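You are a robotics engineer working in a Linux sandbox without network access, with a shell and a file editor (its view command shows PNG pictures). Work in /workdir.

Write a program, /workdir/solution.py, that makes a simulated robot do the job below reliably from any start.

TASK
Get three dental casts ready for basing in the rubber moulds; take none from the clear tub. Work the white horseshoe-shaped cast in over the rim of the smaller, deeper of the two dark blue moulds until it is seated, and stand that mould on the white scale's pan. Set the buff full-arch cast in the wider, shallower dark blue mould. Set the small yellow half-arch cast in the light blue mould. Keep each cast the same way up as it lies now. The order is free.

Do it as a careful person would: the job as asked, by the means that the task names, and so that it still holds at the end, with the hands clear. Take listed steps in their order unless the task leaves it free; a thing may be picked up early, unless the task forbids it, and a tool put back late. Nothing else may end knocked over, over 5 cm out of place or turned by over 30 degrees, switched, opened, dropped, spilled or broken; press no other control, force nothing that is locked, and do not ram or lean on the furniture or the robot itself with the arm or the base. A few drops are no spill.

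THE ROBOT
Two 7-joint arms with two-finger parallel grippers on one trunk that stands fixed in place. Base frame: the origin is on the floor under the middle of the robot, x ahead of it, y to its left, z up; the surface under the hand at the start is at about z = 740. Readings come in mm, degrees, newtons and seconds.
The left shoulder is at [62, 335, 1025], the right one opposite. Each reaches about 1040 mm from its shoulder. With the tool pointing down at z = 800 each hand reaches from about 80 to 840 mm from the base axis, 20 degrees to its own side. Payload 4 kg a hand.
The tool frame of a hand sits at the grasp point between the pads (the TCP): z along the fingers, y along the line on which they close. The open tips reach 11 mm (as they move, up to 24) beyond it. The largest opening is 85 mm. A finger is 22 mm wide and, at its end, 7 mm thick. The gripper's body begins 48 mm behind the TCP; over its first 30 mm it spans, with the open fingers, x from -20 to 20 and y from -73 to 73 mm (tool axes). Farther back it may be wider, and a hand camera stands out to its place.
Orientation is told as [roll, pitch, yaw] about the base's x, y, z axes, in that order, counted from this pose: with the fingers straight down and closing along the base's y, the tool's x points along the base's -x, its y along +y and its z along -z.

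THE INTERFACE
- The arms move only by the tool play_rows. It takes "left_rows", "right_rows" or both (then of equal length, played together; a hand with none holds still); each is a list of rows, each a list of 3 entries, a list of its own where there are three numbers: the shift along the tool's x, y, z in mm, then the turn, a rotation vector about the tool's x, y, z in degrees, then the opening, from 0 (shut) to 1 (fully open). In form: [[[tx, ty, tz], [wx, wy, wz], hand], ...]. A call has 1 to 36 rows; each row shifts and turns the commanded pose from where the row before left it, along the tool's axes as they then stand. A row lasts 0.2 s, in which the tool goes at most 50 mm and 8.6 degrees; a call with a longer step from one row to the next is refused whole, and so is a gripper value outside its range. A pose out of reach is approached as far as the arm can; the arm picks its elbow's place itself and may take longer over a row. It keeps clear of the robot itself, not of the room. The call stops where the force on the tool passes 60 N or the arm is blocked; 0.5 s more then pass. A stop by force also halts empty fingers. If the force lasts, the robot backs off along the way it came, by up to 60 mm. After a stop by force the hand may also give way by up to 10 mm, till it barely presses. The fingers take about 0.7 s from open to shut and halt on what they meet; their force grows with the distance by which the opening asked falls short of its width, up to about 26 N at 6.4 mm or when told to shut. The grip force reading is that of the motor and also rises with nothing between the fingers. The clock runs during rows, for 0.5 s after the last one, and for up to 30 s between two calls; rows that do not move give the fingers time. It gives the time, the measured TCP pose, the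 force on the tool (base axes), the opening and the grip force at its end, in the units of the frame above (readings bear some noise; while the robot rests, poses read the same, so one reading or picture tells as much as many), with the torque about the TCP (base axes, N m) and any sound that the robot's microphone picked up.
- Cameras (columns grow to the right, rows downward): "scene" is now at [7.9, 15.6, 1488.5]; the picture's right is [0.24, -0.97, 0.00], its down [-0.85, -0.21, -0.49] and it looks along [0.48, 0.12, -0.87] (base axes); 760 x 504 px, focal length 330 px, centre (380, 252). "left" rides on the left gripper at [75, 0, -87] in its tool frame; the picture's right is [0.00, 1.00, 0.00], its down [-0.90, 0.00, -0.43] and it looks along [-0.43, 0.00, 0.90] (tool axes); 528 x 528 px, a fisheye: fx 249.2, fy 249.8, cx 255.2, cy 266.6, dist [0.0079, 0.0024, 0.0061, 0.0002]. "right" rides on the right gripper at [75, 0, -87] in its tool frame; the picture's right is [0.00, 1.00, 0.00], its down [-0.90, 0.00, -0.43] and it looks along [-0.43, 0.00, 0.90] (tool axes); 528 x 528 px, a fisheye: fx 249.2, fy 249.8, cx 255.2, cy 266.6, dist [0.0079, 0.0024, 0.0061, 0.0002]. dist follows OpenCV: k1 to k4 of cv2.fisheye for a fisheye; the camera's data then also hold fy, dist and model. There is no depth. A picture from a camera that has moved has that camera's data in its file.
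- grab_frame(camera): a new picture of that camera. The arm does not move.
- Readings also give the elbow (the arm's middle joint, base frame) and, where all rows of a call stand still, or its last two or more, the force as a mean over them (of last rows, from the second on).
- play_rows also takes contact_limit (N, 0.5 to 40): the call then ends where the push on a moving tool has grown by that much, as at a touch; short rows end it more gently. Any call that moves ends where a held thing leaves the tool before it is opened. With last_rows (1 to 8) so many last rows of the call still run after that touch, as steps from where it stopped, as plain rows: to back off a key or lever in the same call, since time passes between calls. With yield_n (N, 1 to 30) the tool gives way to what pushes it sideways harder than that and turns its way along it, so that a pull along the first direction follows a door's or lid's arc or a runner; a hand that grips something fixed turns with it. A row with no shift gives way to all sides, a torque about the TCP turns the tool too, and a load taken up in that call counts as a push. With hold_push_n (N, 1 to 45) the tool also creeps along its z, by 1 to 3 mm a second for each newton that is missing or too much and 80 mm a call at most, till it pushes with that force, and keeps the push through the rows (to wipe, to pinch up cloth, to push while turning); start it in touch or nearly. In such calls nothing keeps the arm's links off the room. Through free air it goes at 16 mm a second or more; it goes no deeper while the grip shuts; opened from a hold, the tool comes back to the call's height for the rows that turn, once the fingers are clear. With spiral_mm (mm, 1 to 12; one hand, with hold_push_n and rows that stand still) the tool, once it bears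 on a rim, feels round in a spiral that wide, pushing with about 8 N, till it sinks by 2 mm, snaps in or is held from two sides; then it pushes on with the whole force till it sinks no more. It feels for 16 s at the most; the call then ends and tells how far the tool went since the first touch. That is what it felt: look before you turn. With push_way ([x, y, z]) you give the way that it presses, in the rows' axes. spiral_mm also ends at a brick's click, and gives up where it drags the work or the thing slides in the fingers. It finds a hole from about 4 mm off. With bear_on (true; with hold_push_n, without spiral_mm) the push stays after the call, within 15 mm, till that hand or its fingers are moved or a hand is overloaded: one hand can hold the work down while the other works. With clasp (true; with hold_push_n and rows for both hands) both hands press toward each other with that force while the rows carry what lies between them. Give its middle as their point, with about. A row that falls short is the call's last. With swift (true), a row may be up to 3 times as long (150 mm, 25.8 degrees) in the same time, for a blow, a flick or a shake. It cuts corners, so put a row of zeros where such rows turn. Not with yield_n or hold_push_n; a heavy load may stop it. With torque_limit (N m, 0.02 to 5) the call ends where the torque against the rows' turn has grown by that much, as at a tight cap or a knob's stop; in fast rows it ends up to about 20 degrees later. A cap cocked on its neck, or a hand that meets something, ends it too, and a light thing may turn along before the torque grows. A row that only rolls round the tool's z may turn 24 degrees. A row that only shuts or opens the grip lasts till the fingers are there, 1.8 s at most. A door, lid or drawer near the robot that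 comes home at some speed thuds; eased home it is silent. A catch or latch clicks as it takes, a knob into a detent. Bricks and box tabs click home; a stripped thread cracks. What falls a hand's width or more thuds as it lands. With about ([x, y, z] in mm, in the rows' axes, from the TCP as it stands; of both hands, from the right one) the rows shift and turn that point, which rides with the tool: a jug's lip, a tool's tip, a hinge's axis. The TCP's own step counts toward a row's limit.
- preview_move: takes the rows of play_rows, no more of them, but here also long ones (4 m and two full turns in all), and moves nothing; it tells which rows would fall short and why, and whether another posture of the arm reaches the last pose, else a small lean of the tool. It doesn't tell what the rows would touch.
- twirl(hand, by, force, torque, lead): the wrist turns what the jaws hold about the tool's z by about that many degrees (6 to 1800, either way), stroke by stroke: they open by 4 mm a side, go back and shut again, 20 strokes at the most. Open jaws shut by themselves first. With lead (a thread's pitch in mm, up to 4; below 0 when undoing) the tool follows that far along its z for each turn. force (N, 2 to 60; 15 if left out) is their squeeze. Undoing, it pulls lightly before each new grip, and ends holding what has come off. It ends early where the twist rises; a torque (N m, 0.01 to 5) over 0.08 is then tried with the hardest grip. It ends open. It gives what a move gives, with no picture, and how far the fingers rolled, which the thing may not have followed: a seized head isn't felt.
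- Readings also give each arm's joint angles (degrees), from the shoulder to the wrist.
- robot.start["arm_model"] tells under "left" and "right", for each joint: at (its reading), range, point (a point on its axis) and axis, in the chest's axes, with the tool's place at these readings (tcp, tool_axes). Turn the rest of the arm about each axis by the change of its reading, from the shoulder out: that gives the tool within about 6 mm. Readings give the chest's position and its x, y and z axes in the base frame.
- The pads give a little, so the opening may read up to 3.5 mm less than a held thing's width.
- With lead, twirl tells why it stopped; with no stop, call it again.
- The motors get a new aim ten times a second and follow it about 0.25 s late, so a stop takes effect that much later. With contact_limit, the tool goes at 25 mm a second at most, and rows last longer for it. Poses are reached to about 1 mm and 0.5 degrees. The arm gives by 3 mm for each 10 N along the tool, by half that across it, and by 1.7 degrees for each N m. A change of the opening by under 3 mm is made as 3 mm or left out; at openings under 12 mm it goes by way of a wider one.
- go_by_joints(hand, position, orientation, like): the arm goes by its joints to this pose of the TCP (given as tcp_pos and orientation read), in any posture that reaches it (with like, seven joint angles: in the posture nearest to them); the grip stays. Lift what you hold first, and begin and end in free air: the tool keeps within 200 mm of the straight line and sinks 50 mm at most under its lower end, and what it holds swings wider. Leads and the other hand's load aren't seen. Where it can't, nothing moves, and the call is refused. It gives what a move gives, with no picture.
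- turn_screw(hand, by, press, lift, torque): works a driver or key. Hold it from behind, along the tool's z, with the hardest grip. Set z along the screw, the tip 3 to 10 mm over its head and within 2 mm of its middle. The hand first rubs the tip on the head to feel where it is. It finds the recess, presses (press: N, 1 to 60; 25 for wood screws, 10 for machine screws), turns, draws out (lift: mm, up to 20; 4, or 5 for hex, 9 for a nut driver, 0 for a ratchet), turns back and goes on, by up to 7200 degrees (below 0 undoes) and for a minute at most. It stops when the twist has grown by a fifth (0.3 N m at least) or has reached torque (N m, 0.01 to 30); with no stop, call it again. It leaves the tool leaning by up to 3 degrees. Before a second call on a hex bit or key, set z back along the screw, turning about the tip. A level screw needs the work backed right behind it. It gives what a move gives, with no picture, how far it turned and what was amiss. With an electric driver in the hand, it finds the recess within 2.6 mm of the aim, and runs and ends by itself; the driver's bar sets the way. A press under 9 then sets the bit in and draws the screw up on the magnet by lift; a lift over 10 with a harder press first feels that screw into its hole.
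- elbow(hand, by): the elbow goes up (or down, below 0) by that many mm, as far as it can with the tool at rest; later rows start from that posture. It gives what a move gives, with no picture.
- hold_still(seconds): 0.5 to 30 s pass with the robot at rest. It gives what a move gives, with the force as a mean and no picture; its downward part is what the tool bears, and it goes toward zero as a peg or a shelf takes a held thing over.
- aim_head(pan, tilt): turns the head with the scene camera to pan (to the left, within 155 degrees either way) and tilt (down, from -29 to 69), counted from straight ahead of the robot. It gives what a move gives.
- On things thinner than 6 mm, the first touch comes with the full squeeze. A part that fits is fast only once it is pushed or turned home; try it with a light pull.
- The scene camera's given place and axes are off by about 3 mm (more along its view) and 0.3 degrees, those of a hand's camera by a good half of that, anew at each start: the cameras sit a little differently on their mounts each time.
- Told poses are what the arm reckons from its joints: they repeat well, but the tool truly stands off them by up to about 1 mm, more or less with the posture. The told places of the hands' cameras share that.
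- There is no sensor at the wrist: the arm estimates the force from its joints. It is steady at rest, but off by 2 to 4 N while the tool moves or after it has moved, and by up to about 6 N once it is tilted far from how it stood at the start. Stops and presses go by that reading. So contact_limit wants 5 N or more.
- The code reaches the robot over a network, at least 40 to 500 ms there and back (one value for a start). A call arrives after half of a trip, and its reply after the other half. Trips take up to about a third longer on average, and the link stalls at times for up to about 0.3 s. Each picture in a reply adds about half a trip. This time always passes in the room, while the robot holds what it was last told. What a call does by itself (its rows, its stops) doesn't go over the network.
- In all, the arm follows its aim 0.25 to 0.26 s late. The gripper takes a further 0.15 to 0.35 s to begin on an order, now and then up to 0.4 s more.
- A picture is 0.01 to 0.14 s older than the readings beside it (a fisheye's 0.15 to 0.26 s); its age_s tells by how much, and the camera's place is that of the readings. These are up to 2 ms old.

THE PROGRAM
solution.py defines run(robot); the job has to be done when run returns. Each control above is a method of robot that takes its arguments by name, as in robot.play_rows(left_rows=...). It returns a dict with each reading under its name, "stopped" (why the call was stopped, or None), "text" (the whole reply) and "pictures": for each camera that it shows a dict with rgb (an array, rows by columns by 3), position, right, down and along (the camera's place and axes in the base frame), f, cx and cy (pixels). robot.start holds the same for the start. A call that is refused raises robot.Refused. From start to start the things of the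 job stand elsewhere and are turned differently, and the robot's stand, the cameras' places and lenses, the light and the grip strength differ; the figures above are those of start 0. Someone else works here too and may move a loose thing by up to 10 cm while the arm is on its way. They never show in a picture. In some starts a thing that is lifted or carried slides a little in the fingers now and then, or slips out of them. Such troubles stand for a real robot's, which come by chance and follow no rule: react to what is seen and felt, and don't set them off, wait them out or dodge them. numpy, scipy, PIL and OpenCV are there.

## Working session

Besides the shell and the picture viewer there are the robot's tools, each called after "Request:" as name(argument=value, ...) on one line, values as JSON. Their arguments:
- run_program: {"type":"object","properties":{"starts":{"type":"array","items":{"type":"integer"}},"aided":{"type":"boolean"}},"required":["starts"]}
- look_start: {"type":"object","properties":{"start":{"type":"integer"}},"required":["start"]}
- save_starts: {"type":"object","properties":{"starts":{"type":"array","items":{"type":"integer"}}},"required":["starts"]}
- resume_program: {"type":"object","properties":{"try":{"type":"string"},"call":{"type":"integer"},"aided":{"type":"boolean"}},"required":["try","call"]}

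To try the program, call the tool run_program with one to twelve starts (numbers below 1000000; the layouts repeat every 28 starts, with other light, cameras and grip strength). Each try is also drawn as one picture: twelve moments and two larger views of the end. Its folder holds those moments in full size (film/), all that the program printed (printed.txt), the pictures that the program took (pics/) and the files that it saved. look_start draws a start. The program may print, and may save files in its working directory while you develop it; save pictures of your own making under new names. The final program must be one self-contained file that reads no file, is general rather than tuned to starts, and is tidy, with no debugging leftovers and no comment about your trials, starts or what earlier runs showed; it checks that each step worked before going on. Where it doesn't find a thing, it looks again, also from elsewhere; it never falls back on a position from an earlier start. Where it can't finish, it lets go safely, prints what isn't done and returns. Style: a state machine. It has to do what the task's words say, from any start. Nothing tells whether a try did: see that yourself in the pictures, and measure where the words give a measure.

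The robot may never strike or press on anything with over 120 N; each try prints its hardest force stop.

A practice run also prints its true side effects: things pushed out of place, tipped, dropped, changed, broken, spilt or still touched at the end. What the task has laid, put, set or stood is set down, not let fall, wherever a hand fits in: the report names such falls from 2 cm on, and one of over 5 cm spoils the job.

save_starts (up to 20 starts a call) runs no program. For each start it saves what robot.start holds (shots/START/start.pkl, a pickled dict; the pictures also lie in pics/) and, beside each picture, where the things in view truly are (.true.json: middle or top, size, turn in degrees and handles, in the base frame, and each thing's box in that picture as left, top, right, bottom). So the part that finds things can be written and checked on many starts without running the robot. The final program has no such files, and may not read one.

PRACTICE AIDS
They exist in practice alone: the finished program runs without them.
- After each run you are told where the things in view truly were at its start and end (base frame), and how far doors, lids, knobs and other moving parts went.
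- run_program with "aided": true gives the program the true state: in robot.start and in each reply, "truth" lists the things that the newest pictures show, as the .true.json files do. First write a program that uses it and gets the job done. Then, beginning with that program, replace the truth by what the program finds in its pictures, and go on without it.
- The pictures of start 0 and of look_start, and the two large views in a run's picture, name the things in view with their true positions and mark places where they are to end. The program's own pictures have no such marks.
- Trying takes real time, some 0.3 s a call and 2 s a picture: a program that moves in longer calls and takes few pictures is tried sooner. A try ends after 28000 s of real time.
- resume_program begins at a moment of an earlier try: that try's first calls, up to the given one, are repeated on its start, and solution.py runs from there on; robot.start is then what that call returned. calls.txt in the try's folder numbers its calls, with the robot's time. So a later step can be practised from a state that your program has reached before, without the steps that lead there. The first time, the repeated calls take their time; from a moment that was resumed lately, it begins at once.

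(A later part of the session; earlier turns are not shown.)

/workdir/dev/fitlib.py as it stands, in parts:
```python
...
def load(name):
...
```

View /workdir/start0/pics/000_scene.png

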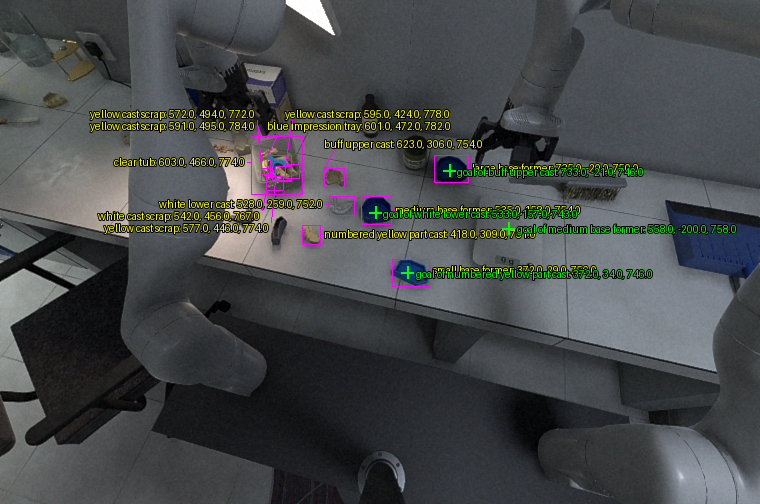

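```bash
cd /workdir; cat dev/list.py; python3 dev/list.py; cat dev/e2.py | head -50
```

```text
import json,pickle,glob,sys
names=['white lower cast','buff upper cast','numbered yellow part cast','medium base former','large base former','small base former','kitchen scale pan','clear tub']
for s in range(28):
    try: d=pickle.load(open(f'shots/{s}/start.pkl','rb'))
    except: continue
    T={}
    for c in ['scene','left','right']:
        for t in json.load(open(f'shots/{s}/pics/000_{c}.true.json'))['things']:
            T.setdefault(t['name'],t)
    print(s,d['left_tcp_pos'],d['right_tcp_pos'],d['chest position'],d['head pan, tilt'],d['pictures']['scene']['position'],d['pictures']['scene']['f'])
    for n in names:
        t=T.get(n)
        print('    ',n,t and (t.get('centre',t.get('top')),t['size'],t['yaw'],t.get('tilt'),t.get('foot_top_z')))
    print('     others',[n for n in T if n not in names])
0 [517.2, 446.7, 986.3] [532.8, -109.1, 993.4] [-0.0, 0.0, 1024.8] [13.7, 60.7] [   7.9   15.6 1488.5] 330.0
     white lower cast ([528.0, 259.0, 752.0], [70.0, 57.0, 24.0], -88.0, 0, [740.0, 764.0])
     buff upper cast ([623.0, 306.0, 754.0], [63.0, 60.0, 28.0], -78.0, 0, [740.0, 768.0])
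     numbered yellow part cast ([418.0, 309.0, 751.0], [36.0, 65.0, 22.0], -46.0, 0, [740.0, 762.0])
     medium base former ([535.0, 158.0, 754.0], [82.0, 75.0, 28.0], 111.0, 0, [740.0, 768.0])
     large base former ([735.0, -20.0, 750.0], [96.0, 88.0, 20.0], 105.0, 0, [740.0, 760.0])
     small base former ([372.0, 29.0, 756.0], [90.0, 68.0, 33.0], 99.0, 0, [740.0, 773.0])
     kitchen scale pan ([558.0, -200.0, 758.0], [146.0, 140.0], -90.0, None, None)
     clear tub ([603.0, 466.0, 774.0], [152.0, 116.0, 69.0], -147.0, 0, [740.0, 809.0])
     others ['blue impression tray', 'white cast scrap', 'yellow cast scrap', 'buff cast scrap', 'green putty bite block']
1 [464.8, 348.7, 1013.5] [527.5, -129.2, 1001.8] [0.1, -0.1, 1024.7] [-5.8, 52.2] [  18.6   -7.6 1499.1] 344.2
     white lower cast ([775.0, 327.0, 752.0], [70.0, 57.0, 24.0], -1.0, 0, [740.0, 764.0])
     buff upper cast ([527.0, 286.0, 754.0], [63.0, 60.0, 28.0], 151.0, 0, [740.0, 768.0])
     numbered yellow part cast ([492.0, 79.0, 751.0], [36.0, 65.0, 22.0], -46.0, 0, [740.0, 762.0])
     medium base former ([643.0, 156.0, 754.0], [82.0, 75.0, 28.0], -92.0, 0, [740.0, 768.0])
     large base former ([707.0, 24.0, 750.0], [96.0, 88.0, 20.0], -103.0, 0, [740.0, 760.0])
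     small base former ([559.0, -14.0, 756.0], [90.0, 68.0, 33.0], 179.0, 0, [740.0, 773.0])
     kitchen scale pan ([658.0, -200.0, 758.0], [146.0, 140.0], -90.0, None, None)
     clear tub None
     others ['hollow printed model', 'kitchen scale tare button', 'kitchen scale', 'printed arch model', 'white cast scrap', 'yellow cast scrap', 'blue impression tray', 'buff cast scrap']
2 [539.7, 443.4, 960.8] [529.9, -119.4, 993.7] [-0.1, -0.0, 1024.6] [2.8, 48.6] [  22.2    3.8 1503.9] 338.0
     white lower cast ([457.0, 288.0, 752.0], [70.0, 57.0, 24.0], 8.0, 0, [740.0, 764.0])
     buff upper cast ([716.0, 255.0, 754.0], [63.0, 60.0, 28.0], 154.0, 0, [740.0, 768.0])
     numbered yellow part cast ([346.0, 244.0, 751.0], [36.0, 65.0, 22.0], 175.0, 0, [740.0, 762.0])
     medium base former ([589.0, 180.0, 754.0], [82.0, 75.0, 28.0], -97.0, 0, [740.0, 768.0])
     large base former ([541.0, 68.0, 750.0], [96.0, 88.0, 20.0], -178.0, 0, [740.0, 760.0])
     small base former ([355.0, 57.0, 756.0], [90.0, 68.0, 33.0], 30.0, 0, [740.0, 773.0])
     kitchen scale pan ([558.0, -150.0, 758.0], [146.0, 140.0], -90.0, None, None)
     clear tub ([604.0, 515.0, 774.0], [152.0, 116.0, 69.0], -148.0, 0, [740.0, 809.0])
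     others ['yellow cast scrap', 'blue impression tray', 'white cast scrap', 'buff cast scrap', 'yellow upper cast']
3 [508.9, 342.5, 976.6] [528.4, -124.3, 996.2] [0.0, -0.2, 1024.8] [21.3, 57.4] [   8.8   25.3 1492.5] 365.5
     white lower cast ([479.0, 309.0, 752.0], [70.0, 57.0, 24.0], 54.0, 0, [740.0, 764.0])
     buff upper cast ([729.0, 122.0, 754.0], [63.0, 60.0, 28.0], -167.0, 0, [740.0, 768.0])
     numbered yellow part cast ([587.0, 223.0, 751.0], [36.0, 65.0, 22.0], 39.0, 0, [740.0, 762.0])
     medium base former ([791.0, 244.0, 754.0], [82.0, 75.0, 28.0], 22.0, 0, [740.0, 768.0])
     large base former ([888.0, 21.0, 750.0], [96.0, 88.0, 20.0], 73.0, 0, [740.0, 760.0])
     small base former ([603.0, 62.0, 756.0], [90.0, 68.0, 33.0], -105.0, 0, [740.0, 773.0])
     kitchen scale pan ([658.0, -150.0, 758.0], [146.0, 140.0], -90.0, None, None)
     clear tub None
     others ['hollow printed model', 'kitchen scale tare button', 'kitchen scale', 'white cast scrap', 'yellow cast scrap', 'printed arch model', 'yellow upper cast', 'blue impression tray']
4 [517.3, 352.7, 964.0] [534.5, -101.1, 1014.6] [0.0, 0.1, 1024.7] [17.2, 58.7] [   9.1   20.2 1490.9] 324.4
     white lower cast ([572.0, 240.0, 752.0], [70.0, 57.0, 24.0], -69.0, 0, [740.0, 764.0])
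     buff upper cast ([763.0, 292.0, 754.0], [63.0, 60.0, 28.0], -80.0, 0, [740.0, 768.0])
     numbered yellow part cast ([407.0, 124.0, 751.0], [36.0, 65.0, 22.0], 49.0, 0, [740.0, 762.0])
     medium base former ([636.0, 120.0, 754.0], [82.0, 75.0, 28.0], 64.0, 0, [740.0, 768.0])
     large base former ([578.0, -37.0, 750.0], [96.0, 88.0, 20.0], 14.0, 0, [740.0, 760.0])
     small base former ([378.0, -133.0, 756.0], [90.0, 68.0, 33.0], 97.0, 0, [740.0, 773.0])
     kitchen scale pan ([608.0, -200.0, 758.0], [146.0, 140.0], -90.0, None, None)
     clear tub None
     others ['hollow printed model', 'white cast scrap', 'yellow cast scrap', 'blue impression tray', 'yellow upper cast', 'buff cast scrap']
5 [530.9, 333.2, 988.2] [535.2, -99.5, 958.0] [-0.0, 0.0, 1024.8] [-17.1, 61.3] [   6.3  -19.1 1487.9] 291.2
     white lower cast ([616.0, 159.0, 752.0], [70.0, 57.0, 24.0], -16.0, 0, [740.0, 764.0])
     buff upper cast ([760.0, 268.0, 754.0], [63.0, 60.0, 28.0], 26.0, 0, [740.0, 768.0])
     numbered yellow part cast ([413.0, 83.0, 751.0], [36.0, 65.0, 22.0], -61.0, 0, [740.0, 762.0])
     medium base former ([460.0, 233.0, 754.0], [82.0, 75.0, 28.0], -9.0, 0, [740.0, 768.0])
     large base former ([793.0, -91.0, 750.0], [96.0, 88.0, 20.0], 71.0, 0, [740.0, 760.0])
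     small base former ([397.0, -73.0, 756.0], [90.0, 68.0, 33.0], 3.0, 0, [740.0, 773.0])
     kitchen scale pan ([608.0, -200.0, 758.0], [146.0, 140.0], -90.0, None, None)
     clear tub None
     others ['kitchen scale', 'hollow printed model', 'kitchen scale tare button', 'yellow cast scrap', 'white cast scrap', 'blue impression tray', 'yellow upper cast', 'buff cast scrap']
6 [532.9, 391.7, 970.9] [512.4, -180.8, 1044.2] [-0.0, -0.1, 1024.6] [-5.3, 62.2] [   7.9   -5.8 1486.9] 329.5
     white lower cast ([602.0, 245.0, 752.0], [70.0, 57.0, 24.0], -34.0, 0, [740.0, 764.0])
     buff upper cast ([761.0, 264.0, 754.0], [63.0, 60.0, 28.0], 179.0, 0, [740.0, 768.0])
     numbered yellow part cast ([454.0, 118.0, 751.0], [36.0, 65.0, 22.0], 130.0, 0, [740.0, 762.0])
     medium base former ([401.0, 262.0, 754.0], [82.0, 75.0, 28.0], -177.0, 0, [740.0, 768.0])
     large base former ([592.0, -62.0, 750.0], [96.0, 88.0, 20.0], -6.0, 0, [740.0, 760.0])
     small base former ([397.0, -201.0, 756.0], [90.0, 68.0, 33.0], 15.0, 0, [740.0, 773.0])
     kitchen scale pan ([608.0, -250.0, 758.0], [146.0, 140.0], -90.0, None, None)
     clear tub None
     others ['white cast scrap', 'blue impression tray', 'yellow cast scrap', 'buff cast scrap', 'hollow printed model', 'printed arch model']
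7 [451.3, 303.3, 1038.6] [448.5, -102.7, 1064.3] [0.1, 0.1, 1025.0] [-14.8, 50.1] [  18.4  -19.6 1501.8] 287.0
     white lower cast ([428.0, 223.0, 752.0], [70.0, 57.0, 24.0], 145.0, 0, [740.0, 764.0])
     buff upper cast ([643.0, 318.0, 754.0], [63.0, 60.0, 28.0], 157.0, 0, [740.0, 768.0])
     numbered yellow part cast ([381.0, 116.0, 751.0], [36.0, 65.0, 22.0], -115.0, 0, [740.0, 762.0])
     medium base former ([539.0, 154.0, 754.0], [82.0, 75.0, 28.0], -86.0, 0, [740.0, 768.0])
     large base former ([665.0, 29.0, 750.0], [96.0, 88.0, 20.0], 152.0, 0, [740.0, 760.0])
     small base former ([479.0, 8.0, 756.0], [90.0, 68.0, 33.0], -25.0, 0, [740.0, 773.0])
     kitchen scale pan ([608.0, -200.0, 758.0], [146.0, 140.0], -90.0, None, None)
     clear tub None
     others ['hollow printed model', 'white cast scrap', 'kitchen scale tare button', 'yellow cast scrap', 'printed arch model', 'kitchen scale', 'blue impression tray', 'yellow upper cast']
8 [488.9, 237.5, 1007.0] [440.4, -133.5, 1059.1] [-0.1, 0.1, 1024.8] [11.0, 46.7] [  22.5   15.2 1506.4] 347.6
     white lower cast ([543.0, 257.0, 752.0], [70.0, 57.0, 24.0], -104.0, 0, [740.0, 764.0])
     buff upper cast ([797.0, 295.0, 754.0], [63.0, 60.0, 28.0], -142.0, 0, [740.0, 768.0])
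     numbered yellow part cast ([449.0, 40.0, 751.0], [36.0, 65.0, 22.0], -71.0, 0, [740.0, 762.0])
     medium base former ([640.0, 139.0, 754.0], [82.0, 75.0, 28.0], -17.0, 0, [740.0, 768.0])
     large base former ([811.0, -26.0, 750.0], [96.0, 88.0, 20.0], -112.0, 0, [740.0, 760.0])
     small base former ([628.0, 13.0, 756.0], [90.0, 68.0, 33.0], 120.0, 0, [740.0, 773.0])
     kitchen scale pan ([658.0, -200.0, 758.0], [146.0, 140.0], -90.0, None, None)
     clear tub None
     others ['hollow printed model', 'kitchen scale tare button', 'white cast scrap', 'yellow cast scrap', 'kitchen scale', 'printed arch model', 'yellow upper cast', 'blue impression tray']
9 [513.4, 359.3, 964.0] [533.2, -101.8, 971.2] [-0.1, -0.1, 1024.9] [-6.3, 64.3] [   5.2   -6.8 1484.5] 338.5
     white lower cast ([418.0, 274.0, 752.0], [70.0, 57.0, 24.0], 64.0, 0, [740.0, 764.0])
     buff upper cast ([792.0, 404.0, 754.0], [63.0, 60.0, 28.0], -87.0, 0, [740.0, 768.0])
     numbered yellow part cast ([522.0, 247.0, 751.0], [36.0, 65.0, 22.0], 20.0, 0, [740.0, 762.0])
     medium base former ([571.0, 134.0, 754.0], [82.0, 75.0, 28.0], 175.0, 0, [740.0, 768.0])
     large base former ([701.0, -29.0, 750.0], [96.0, 88.0, 20.0], 56.0, 0, [740.0, 760.0])
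     small base former ([365.0, 25.0, 756.0], [90.0, 68.0, 33.0], 160.0, 0, [740.0, 773.0])
     kitchen scale pan ([558.0, -200.0, 758.0], [146.0, 140.0], -90.0, None, None)
     clear tub None
     others ['yellow cast scrap', 'white cast scrap', 'blue impression tray', 'yellow upper cast', 'buff cast scrap', 'hollow printed model', 'kitchen scale']
10 [489.2, 392.4, 1044.6] [375.9, -14.4, 998.5] [-0.1, 0.0, 1025.0] [14.2, 52.9] [  16.    18.2 1498.1] 395.1
     white lower cast ([564.0, 365.0, 752.0], [70.0, 57.0, 24.0], 3.0, 0, [740.0, 764.0])
     buff upper cast ([797.0, 350.0, 754.0], [63.0, 60.0, 28.0], -37.0, 0, [740.0, 768.0])
     numbered yellow part cast ([375.0, 310.0, 751.0], [36.0, 65.0, 22.0], -81.0, 0, [740.0, 762.0])
     medium base former ([467.0, 209.0, 754.0], [82.0, 75.0, 28.0], -1.0, 0, [740.0, 768.0])
     large base former ([865.0, -23.0, 750.0], [96.0, 88.0, 20.0], 170.0, 0, [740.0, 760.0])
     small base former ([455.0, 67.0, 756.0], [90.0, 68.0, 33.0], -104.0, 0, [740.0, 773.0])
     kitchen scale pan ([608.0, -150.0, 758.0], [146.0, 140.0], -90.0, None, None)
     clear tub None
     others ['hollow printed model', 'white cast scrap', 'yellow cast scrap', 'blue impression tray', 'kitchen scale tare button', 'buff cast scrap', 'printed arch model', 'yellow upper cast']
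11 [459.2, 346.0, 1033.9] [536.8, -86.5, 959.0] [0.2, 0.0, 1024.9] [10.3, 57.3] [  12.5   12.5 1492.5] 392.6
     white lower cast ([476.0, 329.0, 752.0], [70.0, 57.0, 24.0], -86.0, 0, [740.0, 764.0])
     buff upper cast ([738.0, 322.0, 754.0], [63.0, 60.0, 28.0], 132.0, 0, [740.0, 768.0])
     numbered yellow part cast ([397.0, 283.0, 751.0], [36.0, 65.0, 22.0], -167.0, 0, [740.0, 762.0])
     medium base former ([626.0, 219.0, 754.0], [82.0, 75.0, 28.0], 132.0, 0, [740.0, 768.0])
     large base former ([773.0, -18.0, 750.0], [96.0, 88.0, 20.0], -107.0, 0, [740.0, 760.0])
     small base former ([518.0, 63.0, 756.0], [90.0, 68.0, 33.0], -29.0, 0, [740.0, 773.0])
     kitchen scale pan ([608.0, -150.0, 758.0], [146.0, 140.0], -90.0, None, None)
     clear tub None
     others ['kitchen scale', 'kitchen scale tare button', 'hollow printed model', 'white cast scrap', 'yellow cast scrap', 'blue impression tray', 'printed arch model', 'yellow upper cast']
12 [488.8, 236.7, 1035.8] [505.4, -200.3, 1048.1] [-0.1, 0.1, 1024.9] [-5.2, 54.1] [  16.7   -6.6 1496.6] 305.3
     white lower cast ([610.0, 173.0, 752.0], [70.0, 57.0, 24.0], -57.0, 0, [740.0, 764.0])
     buff upper cast ([821.0, 383.0, 754.0], [63.0, 60.0, 28.0], 77.0, 0, [740.0, 768.0])
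     numbered yellow part cast ([667.0, 7.0, 751.0], [36.0, 65.0, 22.0], 110.0, 0, [740.0, 762.0])
     medium base former ([415.0, 121.0, 754.0], [82.0, 75.0, 28.0], 38.0, 0, [740.0, 768.0])
     large base former ([412.0, -67.0, 750.0], [96.0, 88.0, 20.0], -103.0, 0, [740.0, 760.0])
     small base former ([535.0, -66.0, 756.0], [90.0, 68.0, 33.0], 135.0, 0, [740.0, 773.0])
     kitchen scale pan ([608.0, -250.0, 758.0], [146.0, 140.0], -90.0, None, None)
     clear tub None
     others ['hollow printed model', 'kitchen scale tare button', 'kitchen scale', 'yellow cast scrap', 'white cast scrap', 'blue impression tray', 'yellow upper cast', 'buff cast scrap']
13 [481.2, 252.6, 1013.5] [514.1, -177.9, 1020.6] [-0.0, -0.0, 1024.9] [-2.7, 50.8] [  20.2   -3.5 1500.9] 376.8
     white lower cast ([452.0, 88.0, 752.0], [70.0, 57.0, 24.0], 156.0, 0, [740.0, 764.0])
     buff upper cast ([841.0, 88.0, 754.0], [63.0, 60.0, 28.0], -97.0, 0, [740.0, 768.0])
     numbered yellow part cast ([363.0, 323.0, 751.0], [36.0, 65.0, 22.0], 29.0, 0, [740.0, 762.0])
     medium base former ([576.0, 98.0, 754.0], [82.0, 75.0, 28.0], 154.0, 0, [740.0, 768.0])
     large base former ([801.0, -11.0, 750.0], [96.0, 88.0, 20.0], 9.0, 0, [740.0, 760.0])
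     small base former ([626.0, -39.0, 756.0], [90.0, 68.0, 33.0], -95.0, 0, [740.0, 773.0])
     kitchen scale pan ([558.0, -200.0, 758.0], [146.0, 140.0], -90.0, None, None)
     clear tub None
     others ['kitchen scale', 'kitchen scale tare button', 'hollow printed model', 'yellow cast scrap', 'white cast scrap', 'blue impression tray', 'yellow upper cast', 'buff cast scrap']
14 [460.5, 348.7, 1032.1] [536.4, -88.6, 974.7] [0.1, 0.1, 1024.7] [16.0, 50.3] [  17.7   21.2 1501.5] 357.7
     white lower cast ([683.0, 204.0, 752.0], [70.0, 57.0, 24.0], 47.0, 0, [740.0, 764.0])
     buff upper cast ([833.0, 216.0, 754.0], [63.0, 60.0, 28.0], -140.0, 0, [740.0, 768.0])
     numbered yellow part cast ([529.0, 151.0, 751.0], [36.0, 65.0, 22.0], -48.0, 0, [740.0, 762.0])
     medium base former ([508.0, 250.0, 754.0], [82.0, 75.0, 28.0], -16.0, 0, [740.0, 768.0])
     large base former ([643.0, 26.0, 750.0], [96.0, 88.0, 20.0], -135.0, 0, [740.0, 760.0])
     small base former ([485.0, -3.0, 756.0], [90.0, 68.0, 33.0], -66.0, 0, [740.0, 773.0])
     kitchen scale pan ([658.0, -200.0, 758.0], [146.0, 140.0], -90.0, None, None)
     clear tub None
     others ['kitchen scale', 'kitchen scale tare button', 'hollow printed model', 'printed arch model', 'white cast scrap', 'yellow cast scrap', 'blue impression tray', 'buff cast scrap']
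15 [500.0, 377.7, 1001.1] [373.2, -46.4, 1056.1] [-0.0, 0.0, 1025.1] [21.1, 51.5] [  14.6   27.1 1499.9] 377.2
     white lower cast ([650.0, 181.0, 752.0], [70.0, 57.0, 24.0], -20.0, 0, [740.0, 764.0])
     buff upper cast ([824.0, 161.0, 754.0], [63.0, 60.0, 28.0], 80.0, 0, [740.0, 768.0])
     numbered yellow part cast ([549.0, 258.0, 751.0], [36.0, 65.0, 22.0], 97.0, 0, [740.0, 762.0])
     medium base former ([368.0, 219.0, 754.0], [82.0, 75.0, 28.0], 45.0, 0, [740.0, 768.0])
     large base former ([538.0, 57.0, 750.0], [96.0, 88.0, 20.0], 70.0, 0, [740.0, 760.0])
     small base former ([395.0, 77.0, 756.0], [90.0, 68.0, 33.0], -71.0, 0, [740.0, 773.0])
     kitchen scale pan ([558.0, -150.0, 758.0], [146.0, 140.0], -90.0, None, None)
     clear tub ([604.0, 515.0, 774.0], [152.0, 116.0, 69.0], -148.0, 0, [740.0, 809.0])
     others ['yellow cast scrap', 'white cast scrap', 'hollow printed model', 'blue impression tray', 'yellow upper cast', 'buff cast scrap']
16 [492.3, 363.5, 1051.8] [530.6, -113.9, 994.1] [0.2, 0.2, 1024.8] [-1.7, 62.0] [   8.3   -1.9 1487. ] 292.1
     white lower cast ([683.0, 274.0, 752.0], [70.0, 57.0, 24.0], -59.0, 0, [740.0, 764.0])
     buff upper cast ([468.0, 280.0, 754.0], [63.0, 60.0, 28.0], -15.0, 0, [740.0, 768.0])
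     numbered yellow part cast ([450.0, 140.0, 751.0], [36.0, 65.0, 22.0], 136.0, 0, [740.0, 762.0])
     medium base former ([377.0, 283.0, 754.0], [82.0, 75.0, 28.0], -88.0, 0, [740.0, 768.0])
     large base former ([668.0, 77.0, 750.0], [96.0, 88.0, 20.0], -92.0, 0, [740.0, 760.0])
     small base former ([457.0, 4.0, 756.0], [90.0, 68.0, 33.0], -164.0, 0, [740.0, 773.0])
     kitchen scale pan ([608.0, -150.0, 758.0], [146.0, 140.0], -90.0, None, None)
     clear tub None
     others ['kitchen scale', 'kitchen scale tare button', 'hollow printed model', 'yellow cast scrap', 'white cast scrap', 'blue impression tray', 'yellow upper cast', 'buff cast scrap']
17 [487.1, 365.3, 1063.4] [451.3, -88.6, 1035.5] [0.1, 0.1, 1024.8] [-3.6, 45.4] [  24.9   -5.  1508.4] 345.4
     white lower cast ([490.0, 195.0, 752.0], [70.0, 57.0, 24.0], 147.0, 0, [740.0, 764.0])
     buff upper cast ([760.0, 290.0, 754.0], [63.0, 60.0, 28.0], -55.0, 0, [740.0, 768.0])
     numbered yellow part cast ([461.0, 333.0, 751.0], [36.0, 65.0, 22.0], -111.0, 0, [740.0, 762.0])
     medium base former ([637.0, 135.0, 754.0], [82.0, 75.0, 28.0], 174.0, 0, [740.0, 768.0])
     large base former ([796.0, -65.0, 750.0], [96.0, 88.0, 20.0], -112.0, 0, [740.0, 760.0])
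     small base former ([602.0, -33.0, 756.0], [90.0, 68.0, 33.0], 29.0, 0, [740.0, 773.0])
     kitchen scale pan ([608.0, -200.0, 758.0], [146.0, 140.0], -90.0, None, None)
     clear tub None
     others ['hollow printed model', 'kitchen scale tare button', 'white cast scrap', 'yellow cast scrap', 'kitchen scale', 'blue impression tray', 'printed arch model']
18 [543.3, 513.8, 991.4] [458.7, -31.0, 985.4] [-0.1, -0.0, 1024.7] [11.2, 53.9] [  15.9   14.3 1496.8] 390.5
     white lower cast ([461.0, 345.0, 752.0], [70.0, 57.0, 24.0], 138.0, 0, [740.0, 764.0])
     buff upper cast ([602.0, 356.0, 754.0], [63.0, 60.0, 28.0], 5.0, 0, [740.0, 768.0])
     numbered yellow part cast ([416.0, 205.0, 751.0], [36.0, 65.0, 22.0], 176.0, 0, [740.0, 762.0])
     medium base former ([519.0, 200.0, 754.0], [82.0, 75.0, 28.0], 87.0, 0, [740.0, 768.0])
     large base former ([800.0, -77.0, 750.0], [96.0, 88.0, 20.0], 146.0, 0, [740.0, 760.0])
     small base former ([409.0, 59.0, 756.0], [90.0, 68.0, 33.0], -91.0, 0, [740.0, 773.0])
     kitchen scale pan ([558.0, -150.0, 758.0], [146.0, 140.0], -90.0, None, None)
     clear tub ([604.0, 515.0, 774.0], [152.0, 116.0, 69.0], -148.0, 0, [740.0, 809.0])
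     others ['blue impression tray', 'yellow cast scrap', 'white cast scrap', 'buff cast scrap']
19 [442.8, 315.3, 1043.5] [373.9, -40.0, 1035.4] [0.1, -0.1, 1024.7] [-0.9, 55.6] [ 1.5500e+01 -1.1000e+00  1.4946e+03] 373.4
     white lower cast ([382.0, 226.0, 752.0], [70.0, 57.0, 24.0], 78.0, 0, [740.0, 764.0])
     buff upper cast ([652.0, 327.0, 754.0], [63.0, 60.0, 28.0], -86.0, 0, [740.0, 768.0])
     numbered yellow part cast ([472.0, 172.0, 751.0], [36.0, 65.0, 22.0], 172.0, 0, [740.0, 762.0])
     medium base former ([511.0, 316.0, 754.0], [82.0, 75.0, 28.0], 173.0, 0, [740.0, 768.0])
     large base former ([811.0, -124.0, 750.0], [96.0, 88.0, 20.0], 59.0, 0, [740.0, 760.0])
     small base former ([388.0, -87.0, 756.0], [90.0, 68.0, 33.0], -71.0, 0, [740.0, 773.0])
     kitchen scale pan ([608.0, -200.0, 758.0], [146.0, 140.0], -90.0, None, None)
     clear tub None
     others ['hollow printed model', 'white cast scrap', 'printed arch model', 'yellow cast scrap', 'blue impression tray', 'yellow upper cast']
20 [494.4, 317.1, 998.6] [449.0, -99.3, 1050.0] [0.0, 0.0, 1024.9] [-2.1, 60.8] [   9.7   -2.4 1488.4] 346.1
     white lower cast ([620.0, 305.0, 752.0], [70.0, 57.0, 24.0], 128.0, 0, [740.0, 764.0])
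     buff upper cast ([446.0, 279.0, 754.0], [63.0, 60.0, 28.0], 112.0, 0, [740.0, 768.0])
     numbered yellow part cast ([563.0, 77.0, 751.0], [36.0, 65.0, 22.0], -150.0, 0, [740.0, 762.0])
     medium base former ([738.0, 223.0, 754.0], [82.0, 75.0, 28.0], -104.0, 0, [740.0, 768.0])
     large base former ([737.0, -33.0, 750.0], [96.0, 88.0, 20.0], 92.0, 0, [740.0, 760.0])
     small base former ([386.0, -173.0, 756.0], [90.0, 68.0, 33.0], 65.0, 0, [740.0, 773.0])
     kitchen scale pan ([608.0, -200.0, 758.0], [146.0, 140.0], -90.0, None, None)
     clear tub None
     others ['hollow printed model', 'white cast scrap', 'yellow cast scrap', 'blue impression tray', 'yellow upper cast', 'buff cast scrap', 'printed arch model']
21 [457.6, 292.4, 1042.0] [528.4, -125.8, 973.7] [0.1, 0.2, 1024.8] [21.5, 59.0] [   7.1   24.9 1490.6] 321.3
     white lower cast ([461.0, 320.0, 752.0], [70.0, 57.0, 24.0], 169.0, 0, [740.0, 764.0])
     buff upper cast ([792.0, 224.0, 754.0], [63.0, 60.0, 28.0], -118.0, 0, [740.0, 768.0])
     numbered yellow part cast ([669.0, 126.0, 751.0], [36.0, 65.0, 22.0], -2.0, 0, [740.0, 762.0])
     medium base former ([391.0, 226.0, 754.0], [82.0, 75.0, 28.0], -86.0, 0, [740.0, 768.0])
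     large base former ([679.0, -16.0, 750.0], [96.0, 88.0, 20.0], -172.0, 0, [740.0, 760.0])
     small base former ([511.0, -26.0, 756.0], [90.0, 68.0, 33.0], -46.0, 0, [740.0, 773.0])
     kitchen scale pan ([608.0, -200.0, 758.0], [146.0, 140.0], -90.0, None, None)
     clear tub None
     others ['kitchen scale', 'kitchen scale tare button', 'hollow printed model', 'white cast scrap', 'yellow cast scrap', 'blue impression tray', 'printed arch model', 'yellow upper cast']
22 [540.1, 319.6, 956.8] [529.5, -122.8, 982.9] [0.1, -0.0, 1024.8] [-7.3, 59.9] [  10.2   -8.5 1489.5] 306.8
     white lower cast ([520.0, 271.0, 752.0], [70.0, 57.0, 24.0], -134.0, 0, [740.0, 764.0])
     buff upper cast ([840.0, 334.0, 754.0], [63.0, 60.0, 28.0], -126.0, 0, [740.0, 768.0])
     numbered yellow part cast ([666.0, 316.0, 751.0], [36.0, 65.0, 22.0], -35.0, 0, [740.0, 762.0])
     medium base former ([657.0, 180.0, 754.0], [82.0, 75.0, 28.0], 87.0, 0, [740.0, 768.0])
     large base former ([834.0, 28.0, 750.0], [96.0, 88.0, 20.0], -84.0, 0, [740.0, 760.0])
     small base former ([441.0, -98.0, 756.0], [90.0, 68.0, 33.0], -25.0, 0, [740.0, 773.0])
     kitchen scale pan ([658.0, -150.0, 758.0], [146.0, 140.0], -90.0, None, None)
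     clear tub None
     others ['kitchen scale tare button', 'hollow printed model', 'kitchen scale', 'yellow cast scrap', 'white cast scrap', 'yellow upper cast', 'blue impression tray', 'buff cast scrap']
23 [506.9, 195.9, 1047.4] [487.6, -239.2, 1024.6] [0.1, 0.1, 1024.9] [-12.8, 50.4] [  18.7  -17.  1501.4] 347.3
     white lower cast ([658.0, 109.0, 752.0], [70.0, 57.0, 24.0], 7.0, 0, [740.0, 764.0])
     buff upper cast ([804.0, 176.0, 754.0], [63.0, 60.0, 28.0], -55.0, 0, [740.0, 768.0])
     numbered yellow part cast ([455.0, 149.0, 751.0], [36.0, 65.0, 22.0], 169.0, 0, [740.0, 762.0])
     medium base former ([549.0, 120.0, 754.0], [82.0, 75.0, 28.0], 40.0, 0, [740.0, 768.0])
     large base former ([820.0, -169.0, 750.0], [96.0, 88.0, 20.0], -124.0, 0, [740.0, 760.0])
     small base former ([457.0, -73.0, 756.0], [90.0, 68.0, 33.0], 86.0, 0, [740.0, 773.0])
     kitchen scale pan ([608.0, -250.0, 758.0], [146.0, 140.0], -90.0, None, None)
     clear tub None
     others ['kitchen scale tare button', 'kitchen scale', 'hollow printed model', 'yellow cast scrap', 'white cast scrap', 'blue impression tray', 'yellow upper cast', 'buff cast scrap']
24 [481.0, 253.2, 1027.5] [534.5, -98.0, 970.0] [-0.0, -0.1, 1024.8] [3.6, 52.6] [  18.4    4.6 1498.5] 380.0
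     white lower cast ([427.0, 234.0, 752.0], [70.0, 57.0, 24.0], -109.0, 0, [740.0, 764.0])
     buff upper cast ([856.0, 389.0, 754.0], [63.0, 60.0, 28.0], -74.0, 0, [740.0, 768.0])
     numbered yellow part cast ([598.0, 155.0, 751.0], [36.0, 65.0, 22.0], 160.0, 0, [740.0, 762.0])
     medium base former ([743.0, 133.0, 754.0], [82.0, 75.0, 28.0], -167.0, 0, [740.0, 768.0])
     large base former ([565.0, -36.0, 750.0], [96.0, 88.0, 20.0], -20.0, 0, [740.0, 760.0])
     small base former ([448.0, -145.0, 756.0], [90.0, 68.0, 33.0], 7.0, 0, [740.0, 773.0])
     kitchen scale pan ([658.0, -200.0, 758.0], [146.0, 140.0], -90.0, None, None)
     clear tub None
     others ['kitchen scale', 'kitchen scale tare button', 'hollow printed model', 'white cast scrap', 'yellow cast scrap', 'printed arch model', 'yellow upper cast', 'blue impression tray']
25 [569.6, 479.9, 966.7] [447.9, -105.1, 1058.2] [0.1, 0.0, 1024.8] [3.9, 53.4] [  17.6    5.  1497.5] 383.7
     white lower cast ([526.0, 302.0, 752.0], [70.0, 57.0, 24.0], 25.0, 0, [740.0, 764.0])
     buff upper cast ([805.0, 422.0, 754.0], [63.0, 60.0, 28.0], -37.0, 0, [740.0, 768.0])
     numbered yellow part cast ([330.0, 300.0, 751.0], [36.0, 65.0, 22.0], -24.0, 0, [740.0, 762.0])
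     medium base former ([639.0, 195.0, 754.0], [82.0, 75.0, 28.0], 150.0, 0, [740.0, 768.0])
     large base former ([762.0, -74.0, 750.0], [96.0, 88.0, 20.0], 73.0, 0, [740.0, 760.0])
     small base former ([445.0, 71.0, 756.0], [90.0, 68.0, 33.0], -168.0, 0, [740.0, 773.0])
     kitchen scale pan ([558.0, -150.0, 758.0], [146.0, 140.0], -90.0, None, None)
     clear tub ([604.0, 515.0, 774.0], [152.0, 116.0, 69.0], -148.0, 0, [740.0, 809.0])
     others ['blue impression tray', 'yellow cast scrap', 'white cast scrap', 'buff cast scrap']
26 [572.9, 255.0, 965.2] [511.5, -184.7, 1006.7] [-0.1, 0.0, 1024.7] [2.8, 39.8] [  29.1    4.2 1516.4] 296.4
     white lower cast ([644.0, 186.0, 752.0], [70.0, 57.0, 24.0], 169.0, 0, [740.0, 764.0])
     buff upper cast ([873.0, 323.0, 754.0], [63.0, 60.0, 28.0], 129.0, 0, [740.0, 768.0])
     numbered yellow part cast ([621.0, 88.0, 751.0], [36.0, 65.0, 22.0], 22.0, 0, [740.0, 762.0])
     medium base former ([475.0, 164.0, 754.0], [82.0, 75.0, 28.0], -80.0, 0, [740.0, 768.0])
     large base former ([882.0, -115.0, 750.0], [96.0, 88.0, 20.0], 58.0, 0, [740.0, 760.0])
     small base former ([485.0, -59.0, 756.0], [90.0, 68.0, 33.0], -123.0, 0, [740.0, 773.0])
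     kitchen scale pan ([658.0, -250.0, 758.0], [146.0, 140.0], -90.0, None, None)
     clear tub ([704.0, 415.0, 774.0], [152.0, 116.0, 69.0], -148.0, 0, [740.0, 809.0])
     others ['hollow printed model', 'yellow cast scrap', 'white cast scrap', 'blue impression tray', 'yellow upper cast', 'kitchen scale tare button', 'buff cast scrap']
27 [524.5, 344.4, 1001.9] [373.2, -46.1, 1034.3] [0.0, 0.3, 1024.8] [11.7, 55.5] [  14.2   14.4 1494.8] 298.9
     white lower cast ([397.0, 54.0, 752.0], [70.0, 57.0, 24.0], 27.0, 0, [740.0, 764.0])
     buff upper cast ([754.0, 246.0, 754.0], [63.0, 60.0, 28.0], 152.0, 0, [740.0, 768.0])
     numbered yellow part cast ([504.0, 233.0, 751.0], [36.0, 65.0, 22.0], -55.0, 0, [740.0, 762.0])
     medium base former ([378.0, 299.0, 754.0], [82.0, 75.0, 28.0], -127.0, 0, [740.0, 768.0])
     large base former ([517.0, 13.0, 750.0], [96.0, 88.0, 20.0], 141.0, 0, [740.0, 760.0])
     small base former ([361.0, -83.0, 756.0], [90.0, 68.0, 33.0], -42.0, 0, [740.0, 773.0])
     kitchen scale pan ([558.0, -200.0, 758.0], [146.0, 140.0], -90.0, None, None)
     clear tub ([603.0, 466.0, 774.0], [152.0, 116.0, 69.0], -147.0, 0, [740.0, 809.0])
     others ['yellow cast scrap', 'blue impression tray', 'white cast scrap', 'yellow upper cast', 'buff cast scrap', 'hollow printed model']
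def run(robot):
    T=truth(robot.start)
    L=Arm(robot,'left'); Rr=Arm(robot,'right')
    home(robot,Rr,[400,-420,1000]); home(robot,L,[400,420,1000])
    out=[]
    for n in ['white lower cast','medium base former','buff upper cast','numbered yellow part cast','small base former','large base former']:
        c=np.array(T[n]['centre'])
        A=L if c[1]>0 else Rr
        if np.linalg.norm(c[:2]-SH[A.side][:2])>640: continue
        az=azim(A.side,c)
        goh(A,[A.p[0],A.p[1],900],heading(A.R)); goh(A,[c[0],c[1],900],az)
        for psi,dx,z,tilt in [(0,-30,790,25),(-150,0,792,0),(-90,0,792,0),(-30,0,792,0),(30,0,792,0),(90,0,792,0),(150,0,792,0),(150,-60,792,0),(50,-60,792,0),(-50,-60,792,0),(-150,-60,792,0)]:
            a=np.radians(az+psi)
            p=np.array([c[0]+dx*np.cos(a),c[1]+dx*np.sin(a),z+(10 if dx==-60 else 0)])
            if dx==-60 and np.hypot(p[0]-T['kitchen scale pan']['top'][0]-182,p[1]-T['kitchen scale pan']['top'][1]-290)<130: continue
            goh(A,p,az+psi,tilt); A.info(n)
            robot.hold_still(seconds=0.5)
            rep=robot.grab_frame(camera=A.side)
            out.append((n,A.side,rep['pictures'][A.side],T))
        goh(A,[A.p[0],A.p[1],900],az); goh(A,[400,420 if A is L else -420,1000],0)
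    pickle.dump(out,open('views.pkl','wb'))
```

```bash
cd /workdir; python3 -c "
import pickle,numpy as np
for s in range(28):
    d=pickle.load(open(f'shots/{s}/start.pkl','rb'))
    print(s,d['left_tcp_pos'],d['left_orientation'],d['left_joint angles'],d['right_tcp_pos'],d['right_joint angles'],d['chest position'],d['head pan, tilt'] if 'head pan, tilt' in d else '')
print(d.keys())
print(d['arm_model'])
"
```

```text
0 [517.2, 446.7, 986.3] [0.1, -0.1, 0.0] [24.7, 36.5, 67.3, 87.3, -34.0, 78.9, -134.8] [532.8, -109.1, 993.4] [9.6, 34.0, -27.7, 73.2, 15.6, 76.3, 143.2] [-0.0, 0.0, 1024.8] [13.7, 60.7]
1 [464.8, 348.7, 1013.5] [0.0, -0.1, 0.1] [124.1, -38.5, 93.1, 96.6, 38.8, 82.8, 144.1] [527.5, -129.2, 1001.8] [1.1, 34.6, -39.6, 74.7, 21.6, 78.1, 140.1] [0.1, -0.1, 1024.7] [-5.8, 52.2]
2 [539.7, 443.4, 960.8] [0.0, 0.0, -0.1] [15.7, 34.5, 48.9, 85.4, -26.6, 72.2, -143.6] [529.9, -119.4, 993.7] [4.3, 34.8, -35.5, 74.4, 19.9, 76.9, 140.7] [-0.1, -0.0, 1024.6] [2.8, 48.6]
3 [508.9, 342.5, 976.6] [0.0, 0.0, 0.0] [-35.5, 32.5, -54.0, 89.9, 27.3, 71.6, 157.0] [528.4, -124.3, 996.2] [1.7, 35.2, -39.4, 74.8, 21.9, 77.5, 139.5] [0.0, -0.2, 1024.8] [21.3, 57.4]
4 [517.3, 352.7, 964.0] [0.1, 0.0, -0.1] [-42.1, 43.3, -71.5, 89.4, 41.7, 78.0, 146.3] [534.5, -101.1, 1014.6] [7.8, 35.2, -33.9, 69.0, 19.0, 81.1, 140.4] [0.0, 0.1, 1024.7] [17.2, 58.7]
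5 [530.9, 333.2, 988.2] [0.1, 0.1, 0.0] [-35.9, 38.7, -63.3, 84.1, 34.7, 78.6, 150.8] [535.2, -99.5, 958.0] [9.7, 36.8, -29.0, 75.8, 17.9, 71.7, 140.6] [-0.0, 0.0, 1024.8] [-17.1, 61.3]
6 [532.9, 391.7, 970.9] [0.0, 0.0, 0.0] [22.2, 31.4, 47.9, 87.6, -24.0, 71.8, -150.9] [512.4, -180.8, 1044.2] [-10.1, 31.0, -48.9, 75.8, 22.9, 83.3, 142.7] [-0.0, -0.1, 1024.6] [-5.3, 62.2]
7 [451.3, 303.3, 1038.6] [0.0, 0.0, 0.1] [-46.7, 38.2, -88.4, 92.3, 38.3, 87.2, 136.5] [448.5, -102.7, 1064.3] [14.3, 21.3, -23.9, 78.7, 8.7, 81.8, 142.2] [0.1, 0.1, 1025.0] [-14.8, 50.1]
8 [488.9, 237.5, 1007.0] [0.0, 0.0, 0.0] [-24.5, 30.5, -58.2, 88.3, 26.4, 76.0, 143.5] [440.4, -133.5, 1059.1] [0.6, 20.6, -38.4, 83.5, 12.9, 80.3, 140.6] [-0.1, 0.1, 1024.8] [11.0, 46.7]
9 [513.4, 359.3, 964.0] [-0.1, 0.0, 0.0] [24.3, 27.5, 42.3, 92.7, -19.7, 67.5, -157.5] [533.2, -101.8, 971.2] [7.3, 36.7, -33.5, 74.9, 20.1, 74.1, 139.1] [-0.1, -0.1, 1024.9] [-6.3, 64.3]
10 [489.2, 392.4, 1044.6] [0.0, -0.1, -0.1] [30.6, 23.8, 58.4, 87.0, -20.4, 80.5, -151.1] [375.9, -14.4, 998.5] [42.7, 21.2, -3.0, 89.1, 1.2, 69.6, 134.1] [-0.1, 0.0, 1025.0] [14.2, 52.9]
11 [459.2, 346.0, 1033.9] [0.1, 0.0, -0.1] [125.9, -49.5, 77.2, 94.8, 48.4, 96.6, 132.2] [536.8, -86.5, 959.0] [13.0, 37.1, -25.6, 74.1, 15.9, 72.2, 141.2] [0.2, 0.0, 1024.9] [10.3, 57.3]
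12 [488.8, 236.7, 1035.8] [0.0, 0.0, -0.1] [-24.4, 29.1, -58.6, 84.4, 24.9, 80.4, 145.0] [505.4, -200.3, 1048.1] [-13.5, 29.0, -49.1, 77.9, 21.6, 82.6, 145.1] [-0.1, 0.1, 1024.9] [-5.2, 54.1]
13 [481.2, 252.6, 1013.5] [-0.1, 0.1, 0.3] [-27.9, 29.2, -59.5, 89.2, 25.5, 76.4, 145.2] [514.1, -177.9, 1020.6] [-8.9, 31.4, -46.3, 78.8, 22.6, 79.1, 142.6] [-0.0, -0.0, 1024.9] [-2.7, 50.8]
14 [460.5, 348.7, 1032.1] [0.0, 0.0, 0.0] [-50.3, 31.7, -76.1, 91.7, 31.1, 81.3, 151.4] [536.4, -88.6, 974.7] [9.4, 37.5, -32.5, 72.4, 19.9, 75.5, 138.5] [0.1, 0.1, 1024.7] [16.0, 50.3]
15 [500.0, 377.7, 1001.1] [0.0, 0.0, 0.0] [37.7, 33.6, 72.4, 91.3, -32.5, 79.3, -141.9] [373.2, -46.4, 1056.1] [36.0, 16.2, -8.1, 85.7, 2.3, 78.3, 135.8] [-0.0, 0.0, 1025.1] [21.1, 51.5]
16 [492.3, 363.5, 1051.8] [0.0, -0.1, -0.1] [37.8, 25.7, 65.2, 86.1, -23.4, 83.1, -151.9] [530.6, -113.9, 994.1] [4.8, 35.4, -36.0, 73.6, 20.4, 77.5, 139.9] [0.2, 0.2, 1024.8] [-1.7, 62.0]
17 [487.1, 365.3, 1063.4] [0.0, 0.0, -0.1] [38.2, 24.4, 65.5, 85.2, -22.2, 84.5, -152.4] [451.3, -88.6, 1035.5] [13.0, 24.1, -28.3, 80.8, 11.4, 77.9, 138.2] [0.1, 0.1, 1024.8] [-3.6, 45.4]
18 [543.3, 513.8, 991.4] [0.0, 0.0, 0.0] [3.6, 34.8, 43.9, 76.4, -23.8, 78.2, -140.1] [458.7, -31.0, 985.4] [31.2, 28.9, -8.9, 79.9, 4.5, 71.6, 139.5] [-0.1, -0.0, 1024.7] [11.2, 53.9]
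19 [442.8, 315.3, 1043.5] [-0.1, -0.1, 0.0] [-50.0, 38.3, -91.1, 93.2, 38.3, 88.0, 137.1] [373.9, -40.0, 1035.4] [37.4, 17.5, -7.0, 87.7, 2.2, 75.0, 135.3] [0.1, -0.1, 1024.7] [-0.9, 55.6]
20 [494.4, 317.1, 998.6] [0.0, 0.0, 0.0] [-38.1, 33.4, -64.6, 90.1, 30.7, 76.2, 149.7] [449.0, -99.3, 1050.0] [10.0, 23.0, -31.2, 80.3, 11.9, 79.9, 138.8] [0.0, 0.0, 1024.9] [-2.1, 60.8]
21 [457.6, 292.4, 1042.0] [0.1, -0.1, -0.1] [-42.0, 29.5, -74.1, 90.6, 28.7, 81.7, 145.7] [528.4, -125.8, 973.7] [4.0, 35.0, -34.1, 77.6, 19.5, 73.4, 141.1] [0.1, 0.2, 1024.8] [21.5, 59.0]
22 [540.1, 319.6, 956.8] [0.0, -0.1, 0.0] [36.1, 36.4, 58.8, 88.7, -32.0, 73.1, -152.8] [529.5, -122.8, 982.9] [4.9, 34.5, -33.2, 76.3, 18.7, 74.6, 141.6] [0.1, -0.0, 1024.8] [-7.3, 59.9]
23 [506.9, 195.9, 1047.4] [0.1, 0.0, 0.1] [-8.0, 27.0, -39.9, 77.6, 17.2, 81.5, 148.6] [487.6, -239.2, 1024.6] [-22.4, 27.4, -53.1, 86.4, 22.2, 77.3, 147.6] [0.1, 0.1, 1024.9] [-12.8, 50.4]
24 [481.0, 253.2, 1027.5] [0.0, 0.0, 0.0] [-29.0, 29.2, -61.9, 87.6, 26.0, 78.9, 145.1] [534.5, -98.0, 970.0] [7.9, 37.1, -33.2, 74.3, 20.2, 74.2, 138.8] [-0.0, -0.1, 1024.8] [3.6, 52.6]
25 [569.6, 479.9, 966.7] [0.0, 0.0, 0.0] [14.2, 43.1, 60.4, 76.3, -36.9, 81.1, -135.5] [447.9, -105.1, 1058.2] [12.2, 21.5, -26.5, 80.0, 9.5, 80.7, 141.4] [0.1, 0.0, 1024.8] [3.9, 53.4]
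26 [572.9, 255.0, 965.2] [0.0, 0.0, 0.0] [-18.6, 41.3, -51.0, 76.7, 31.8, 76.6, 147.5] [511.5, -184.7, 1006.7] [-10.8, 31.8, -47.7, 81.5, 23.6, 76.9, 142.1] [-0.1, 0.0, 1024.7] [2.8, 39.8]
27 [524.5, 344.4, 1001.9] [0.0, -0.1, 0.1] [29.1, 28.0, 48.5, 86.5, -21.3, 75.1, -158.5] [373.2, -46.1, 1034.3] [35.5, 17.0, -8.8, 88.8, 2.6, 74.5, 135.4] [0.0, 0.3, 1024.8] [11.7, 55.5]
dict_keys(['stopped', 'text', 'time_s', 'left_tcp_pos', 'left_orientation', 'left_ft_force', 'left_torque', 'left_grip_width', 'left_gripper_force', 'left_joint angles', 'left_elbow', 'right_tcp_pos', 'right_orientation', 'right_ft_force', 'right_torque', 'right_grip_width', 'right_gripper_force', 'right_joint angles', 'right_elbow', 'chest position', 'chest axes', 'head pan, tilt', 'pictures', 'arm_model'])
{'left': {'at': [29.12, 27.95, 48.52, 86.52, -21.3, 75.08, -158.52], 'range': [[-175.0, 175.0], [-126.0, 126.0], [-175.0, 175.0], [2.0, 145.0], [-175.0, 175.0], [-117.0, 117.0], [-175.0, 175.0]], 'point': [[60.0, 330.0, -128.4], [62.6, 334.7, 0.0], [151.9, 292.3, 185.8], [239.7, 238.5, 369.4], [428.7, 306.8, 313.8], [523.9, 344.3, 286.6], [524.2, 344.2, 119.1]], 'axis': [[0.0, 0.0, -1.0], [0.4866, 0.8736, 0.0], [0.4095, -0.2281, 0.8833], [-0.2558, 0.9007, 0.3512], [0.8989, 0.3553, -0.2564], [-0.3675, 0.93, 0.0], [0.001, 0.0004, -1.0]], 'slides': [False, False, False, False, False, False, False], 'tcp': [524.3, 344.3, -22.9], 'tool_axes': [[-1.0, -0.0015, -0.001], [-0.0015, 1.0, 0.0004], [0.001, 0.0004, -1.0]]}, 'right': {'at': [35.52, 16.96, -8.77, 88.75, 2.63, 74.5, 135.41], 'range': [[-175.0, 175.0], [-126.0, 126.0], [-175.0, 175.0], [2.0, 145.0], [-175.0, 175.0], [-117.0, 117.0], [-175.0, 175.0]], 'point': [[60.0, -330.0, -128.4], [63.1, -334.4, 0.0], [116.8, -303.9, 201.2], [162.3, -263.7, 402.8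], [300.8, -118.0, 347.3], [373.4, -46.2, 319.0], [373.2, -46.1, 151.5]], 'axis': [[0.0, 0.0, 1.0], [-0.5809, 0.8139, 0.0], [-0.2374, -0.1694, -0.9565], [-0.6928, 0.7197, 0.0445], [-0.6859, -0.6768, 0.2673], [-0.7023, 0.7118, 0.0002], [0.0002, 0.0, 1.0]], 'slides': [False, False, False, False, False, False, False], 'tcp': [373.2, -46.1, 9.5], 'tool_axes': [[-1.0, -0.0005, 0.0002], [-0.0005, 1.0, 0.0], [-0.0002, 0.0, -1.0]]}}
```

```bash
cd /workdir; ls runs/007_start2 runs/007_start2/pics | head -40; cat runs/007_start2/pics/$(ls runs/007_start2/pics | grep -v true | grep json | sed -n 5p); head -c 1500 runs/007_start2/calls.txt; cat dev/pics.py; du -sh runs; df -h /workdir | tail -1
```

```text
runs/007_start2:
calls.txt
film
film.png
pics
printed.txt
solution.py

runs/007_start2/pics:
000_left.json
000_left.png
000_right.json
000_right.png
000_scene.json
000_scene.png
008_left.json
008_left.png
014_left.json
014_left.png
017_left.json
017_left.png
019_left.json
019_left.png
025_left.json
025_left.png
027_left.json
027_left.png
029_left.json
029_left.png
034_left.json
034_left.png
038_left.json
038_left.png
041_left.json
041_left.png
045_left.json
045_left.png
050_left.json
050_left.png
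054_left.json
{"position": [444.4, 373.1, 939.0], "right": [0.9896, 0.1441, 0.0057], "down": [0.1276, -0.8937, 0.4302], "along": [0.067, -0.425, -0.9027], "f": 249.2, "cx": 255.2, "cy": 266.6, "fy": 249.8, "dist": [0.0079, 0.0024, 0.0061, 0.0002], "model": "fisheye", "age_s": 0.176}1 8.0 s go_by_joints
2 15.9 s go_by_joints
3 22.1 s go_by_joints
4 23.4 s play_rows
5 23.7 s grab_frame
6 24.8 s play_rows
7 27.2 s play_rows
8 29.3 s play_rows
9 31.0 s play_rows
10 31.2 s grab_frame
11 34.7 s play_rows
12 34.9 s grab_frame
13 35.8 s play_rows
14 36.0 s grab_frame
15 37.6 s play_rows
16 38.7 s play_rows
17 39.8 s play_rows
18 40.6 s play_rows
19 40.8 s grab_frame
20 42.2 s play_rows
21 42.4 s grab_frame
22 44.1 s play_rows
23 44.3 s grab_frame
24 46.3 s play_rows
25 47.5 s play_rows
26 49.6 s play_rows
27 49.8 s grab_frame
28 50.9 s play_rows
29 53.6 s play_rows
30 53.8 s grab_frame
31 54.9 s play_rows
32 58.1 s play_rows
33 58.4 s grab_frame
34 60.4 s play_rows
35 63.4 s play_rows
36 63.6 s grab_frame
37 65.1 s play_rows
38 66.8 s play_rows
39 68.8 s play_rows
40 69.0 s grab_frame
41 72.2 s play_rows
42 75.4 s play_rows
43 75.6 s grab_frame
44 77.7 s play_rows
45 77.8 s grab_frame
46 80.0 s play_rows
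47 80.2 s grab_frame
48 83.8 s play_rows
49 84.0 s grab_frame
50 87.0 s play_rows
51 87.2 s grab_frame
52 88.8 s play_rows
53 91.0 s play_rows
54 91.2 s grab_frame
import sys,glob,cv2,numpy as np
run=sys.argv[1]; fs=sorted(f for f in glob.glob(f'runs/{run}/pics/*.png') if 'scene' not in f and '/000_' not in f)
idx=eval('np.r_['+sys.argv[2]+']') if len(sys.argv)>2 else range(len(fs))
x0,y0,w=(map(int,sys.argv[3].split(',')) if len(sys.argv)>3 else (125,150,260))
S=int(sys.argv[4]) if len(sys.argv)>4 else 390; cols=1560//S
ims=[]
for i in idx:
    if i>=len(fs): break
    im=cv2.imread(fs[i])[y0:y0+w,x0:x0+w]; im=(255*(im/255.)**0.75).astype(np.uint8)
    im=cv2.resize(im,(S,S),interpolation=cv2.INTER_CUBIC); cv2.putText(im,'%d '%i+fs[i].split('/')[-1],(5,15),0,0.5,(0,255,255),1); ims.append(im)
while len(ims)>cols and len(ims)%cols: ims.append(ims[0]*0)
cv2.imwrite('view/a.png',np.vstack([np.hstack(ims[i:i+cols]) for i in range(0,len(ims),cols)])); print(len(fs))
253M	runs
/dev/vda        252G  1.8G   80G   3% /
```

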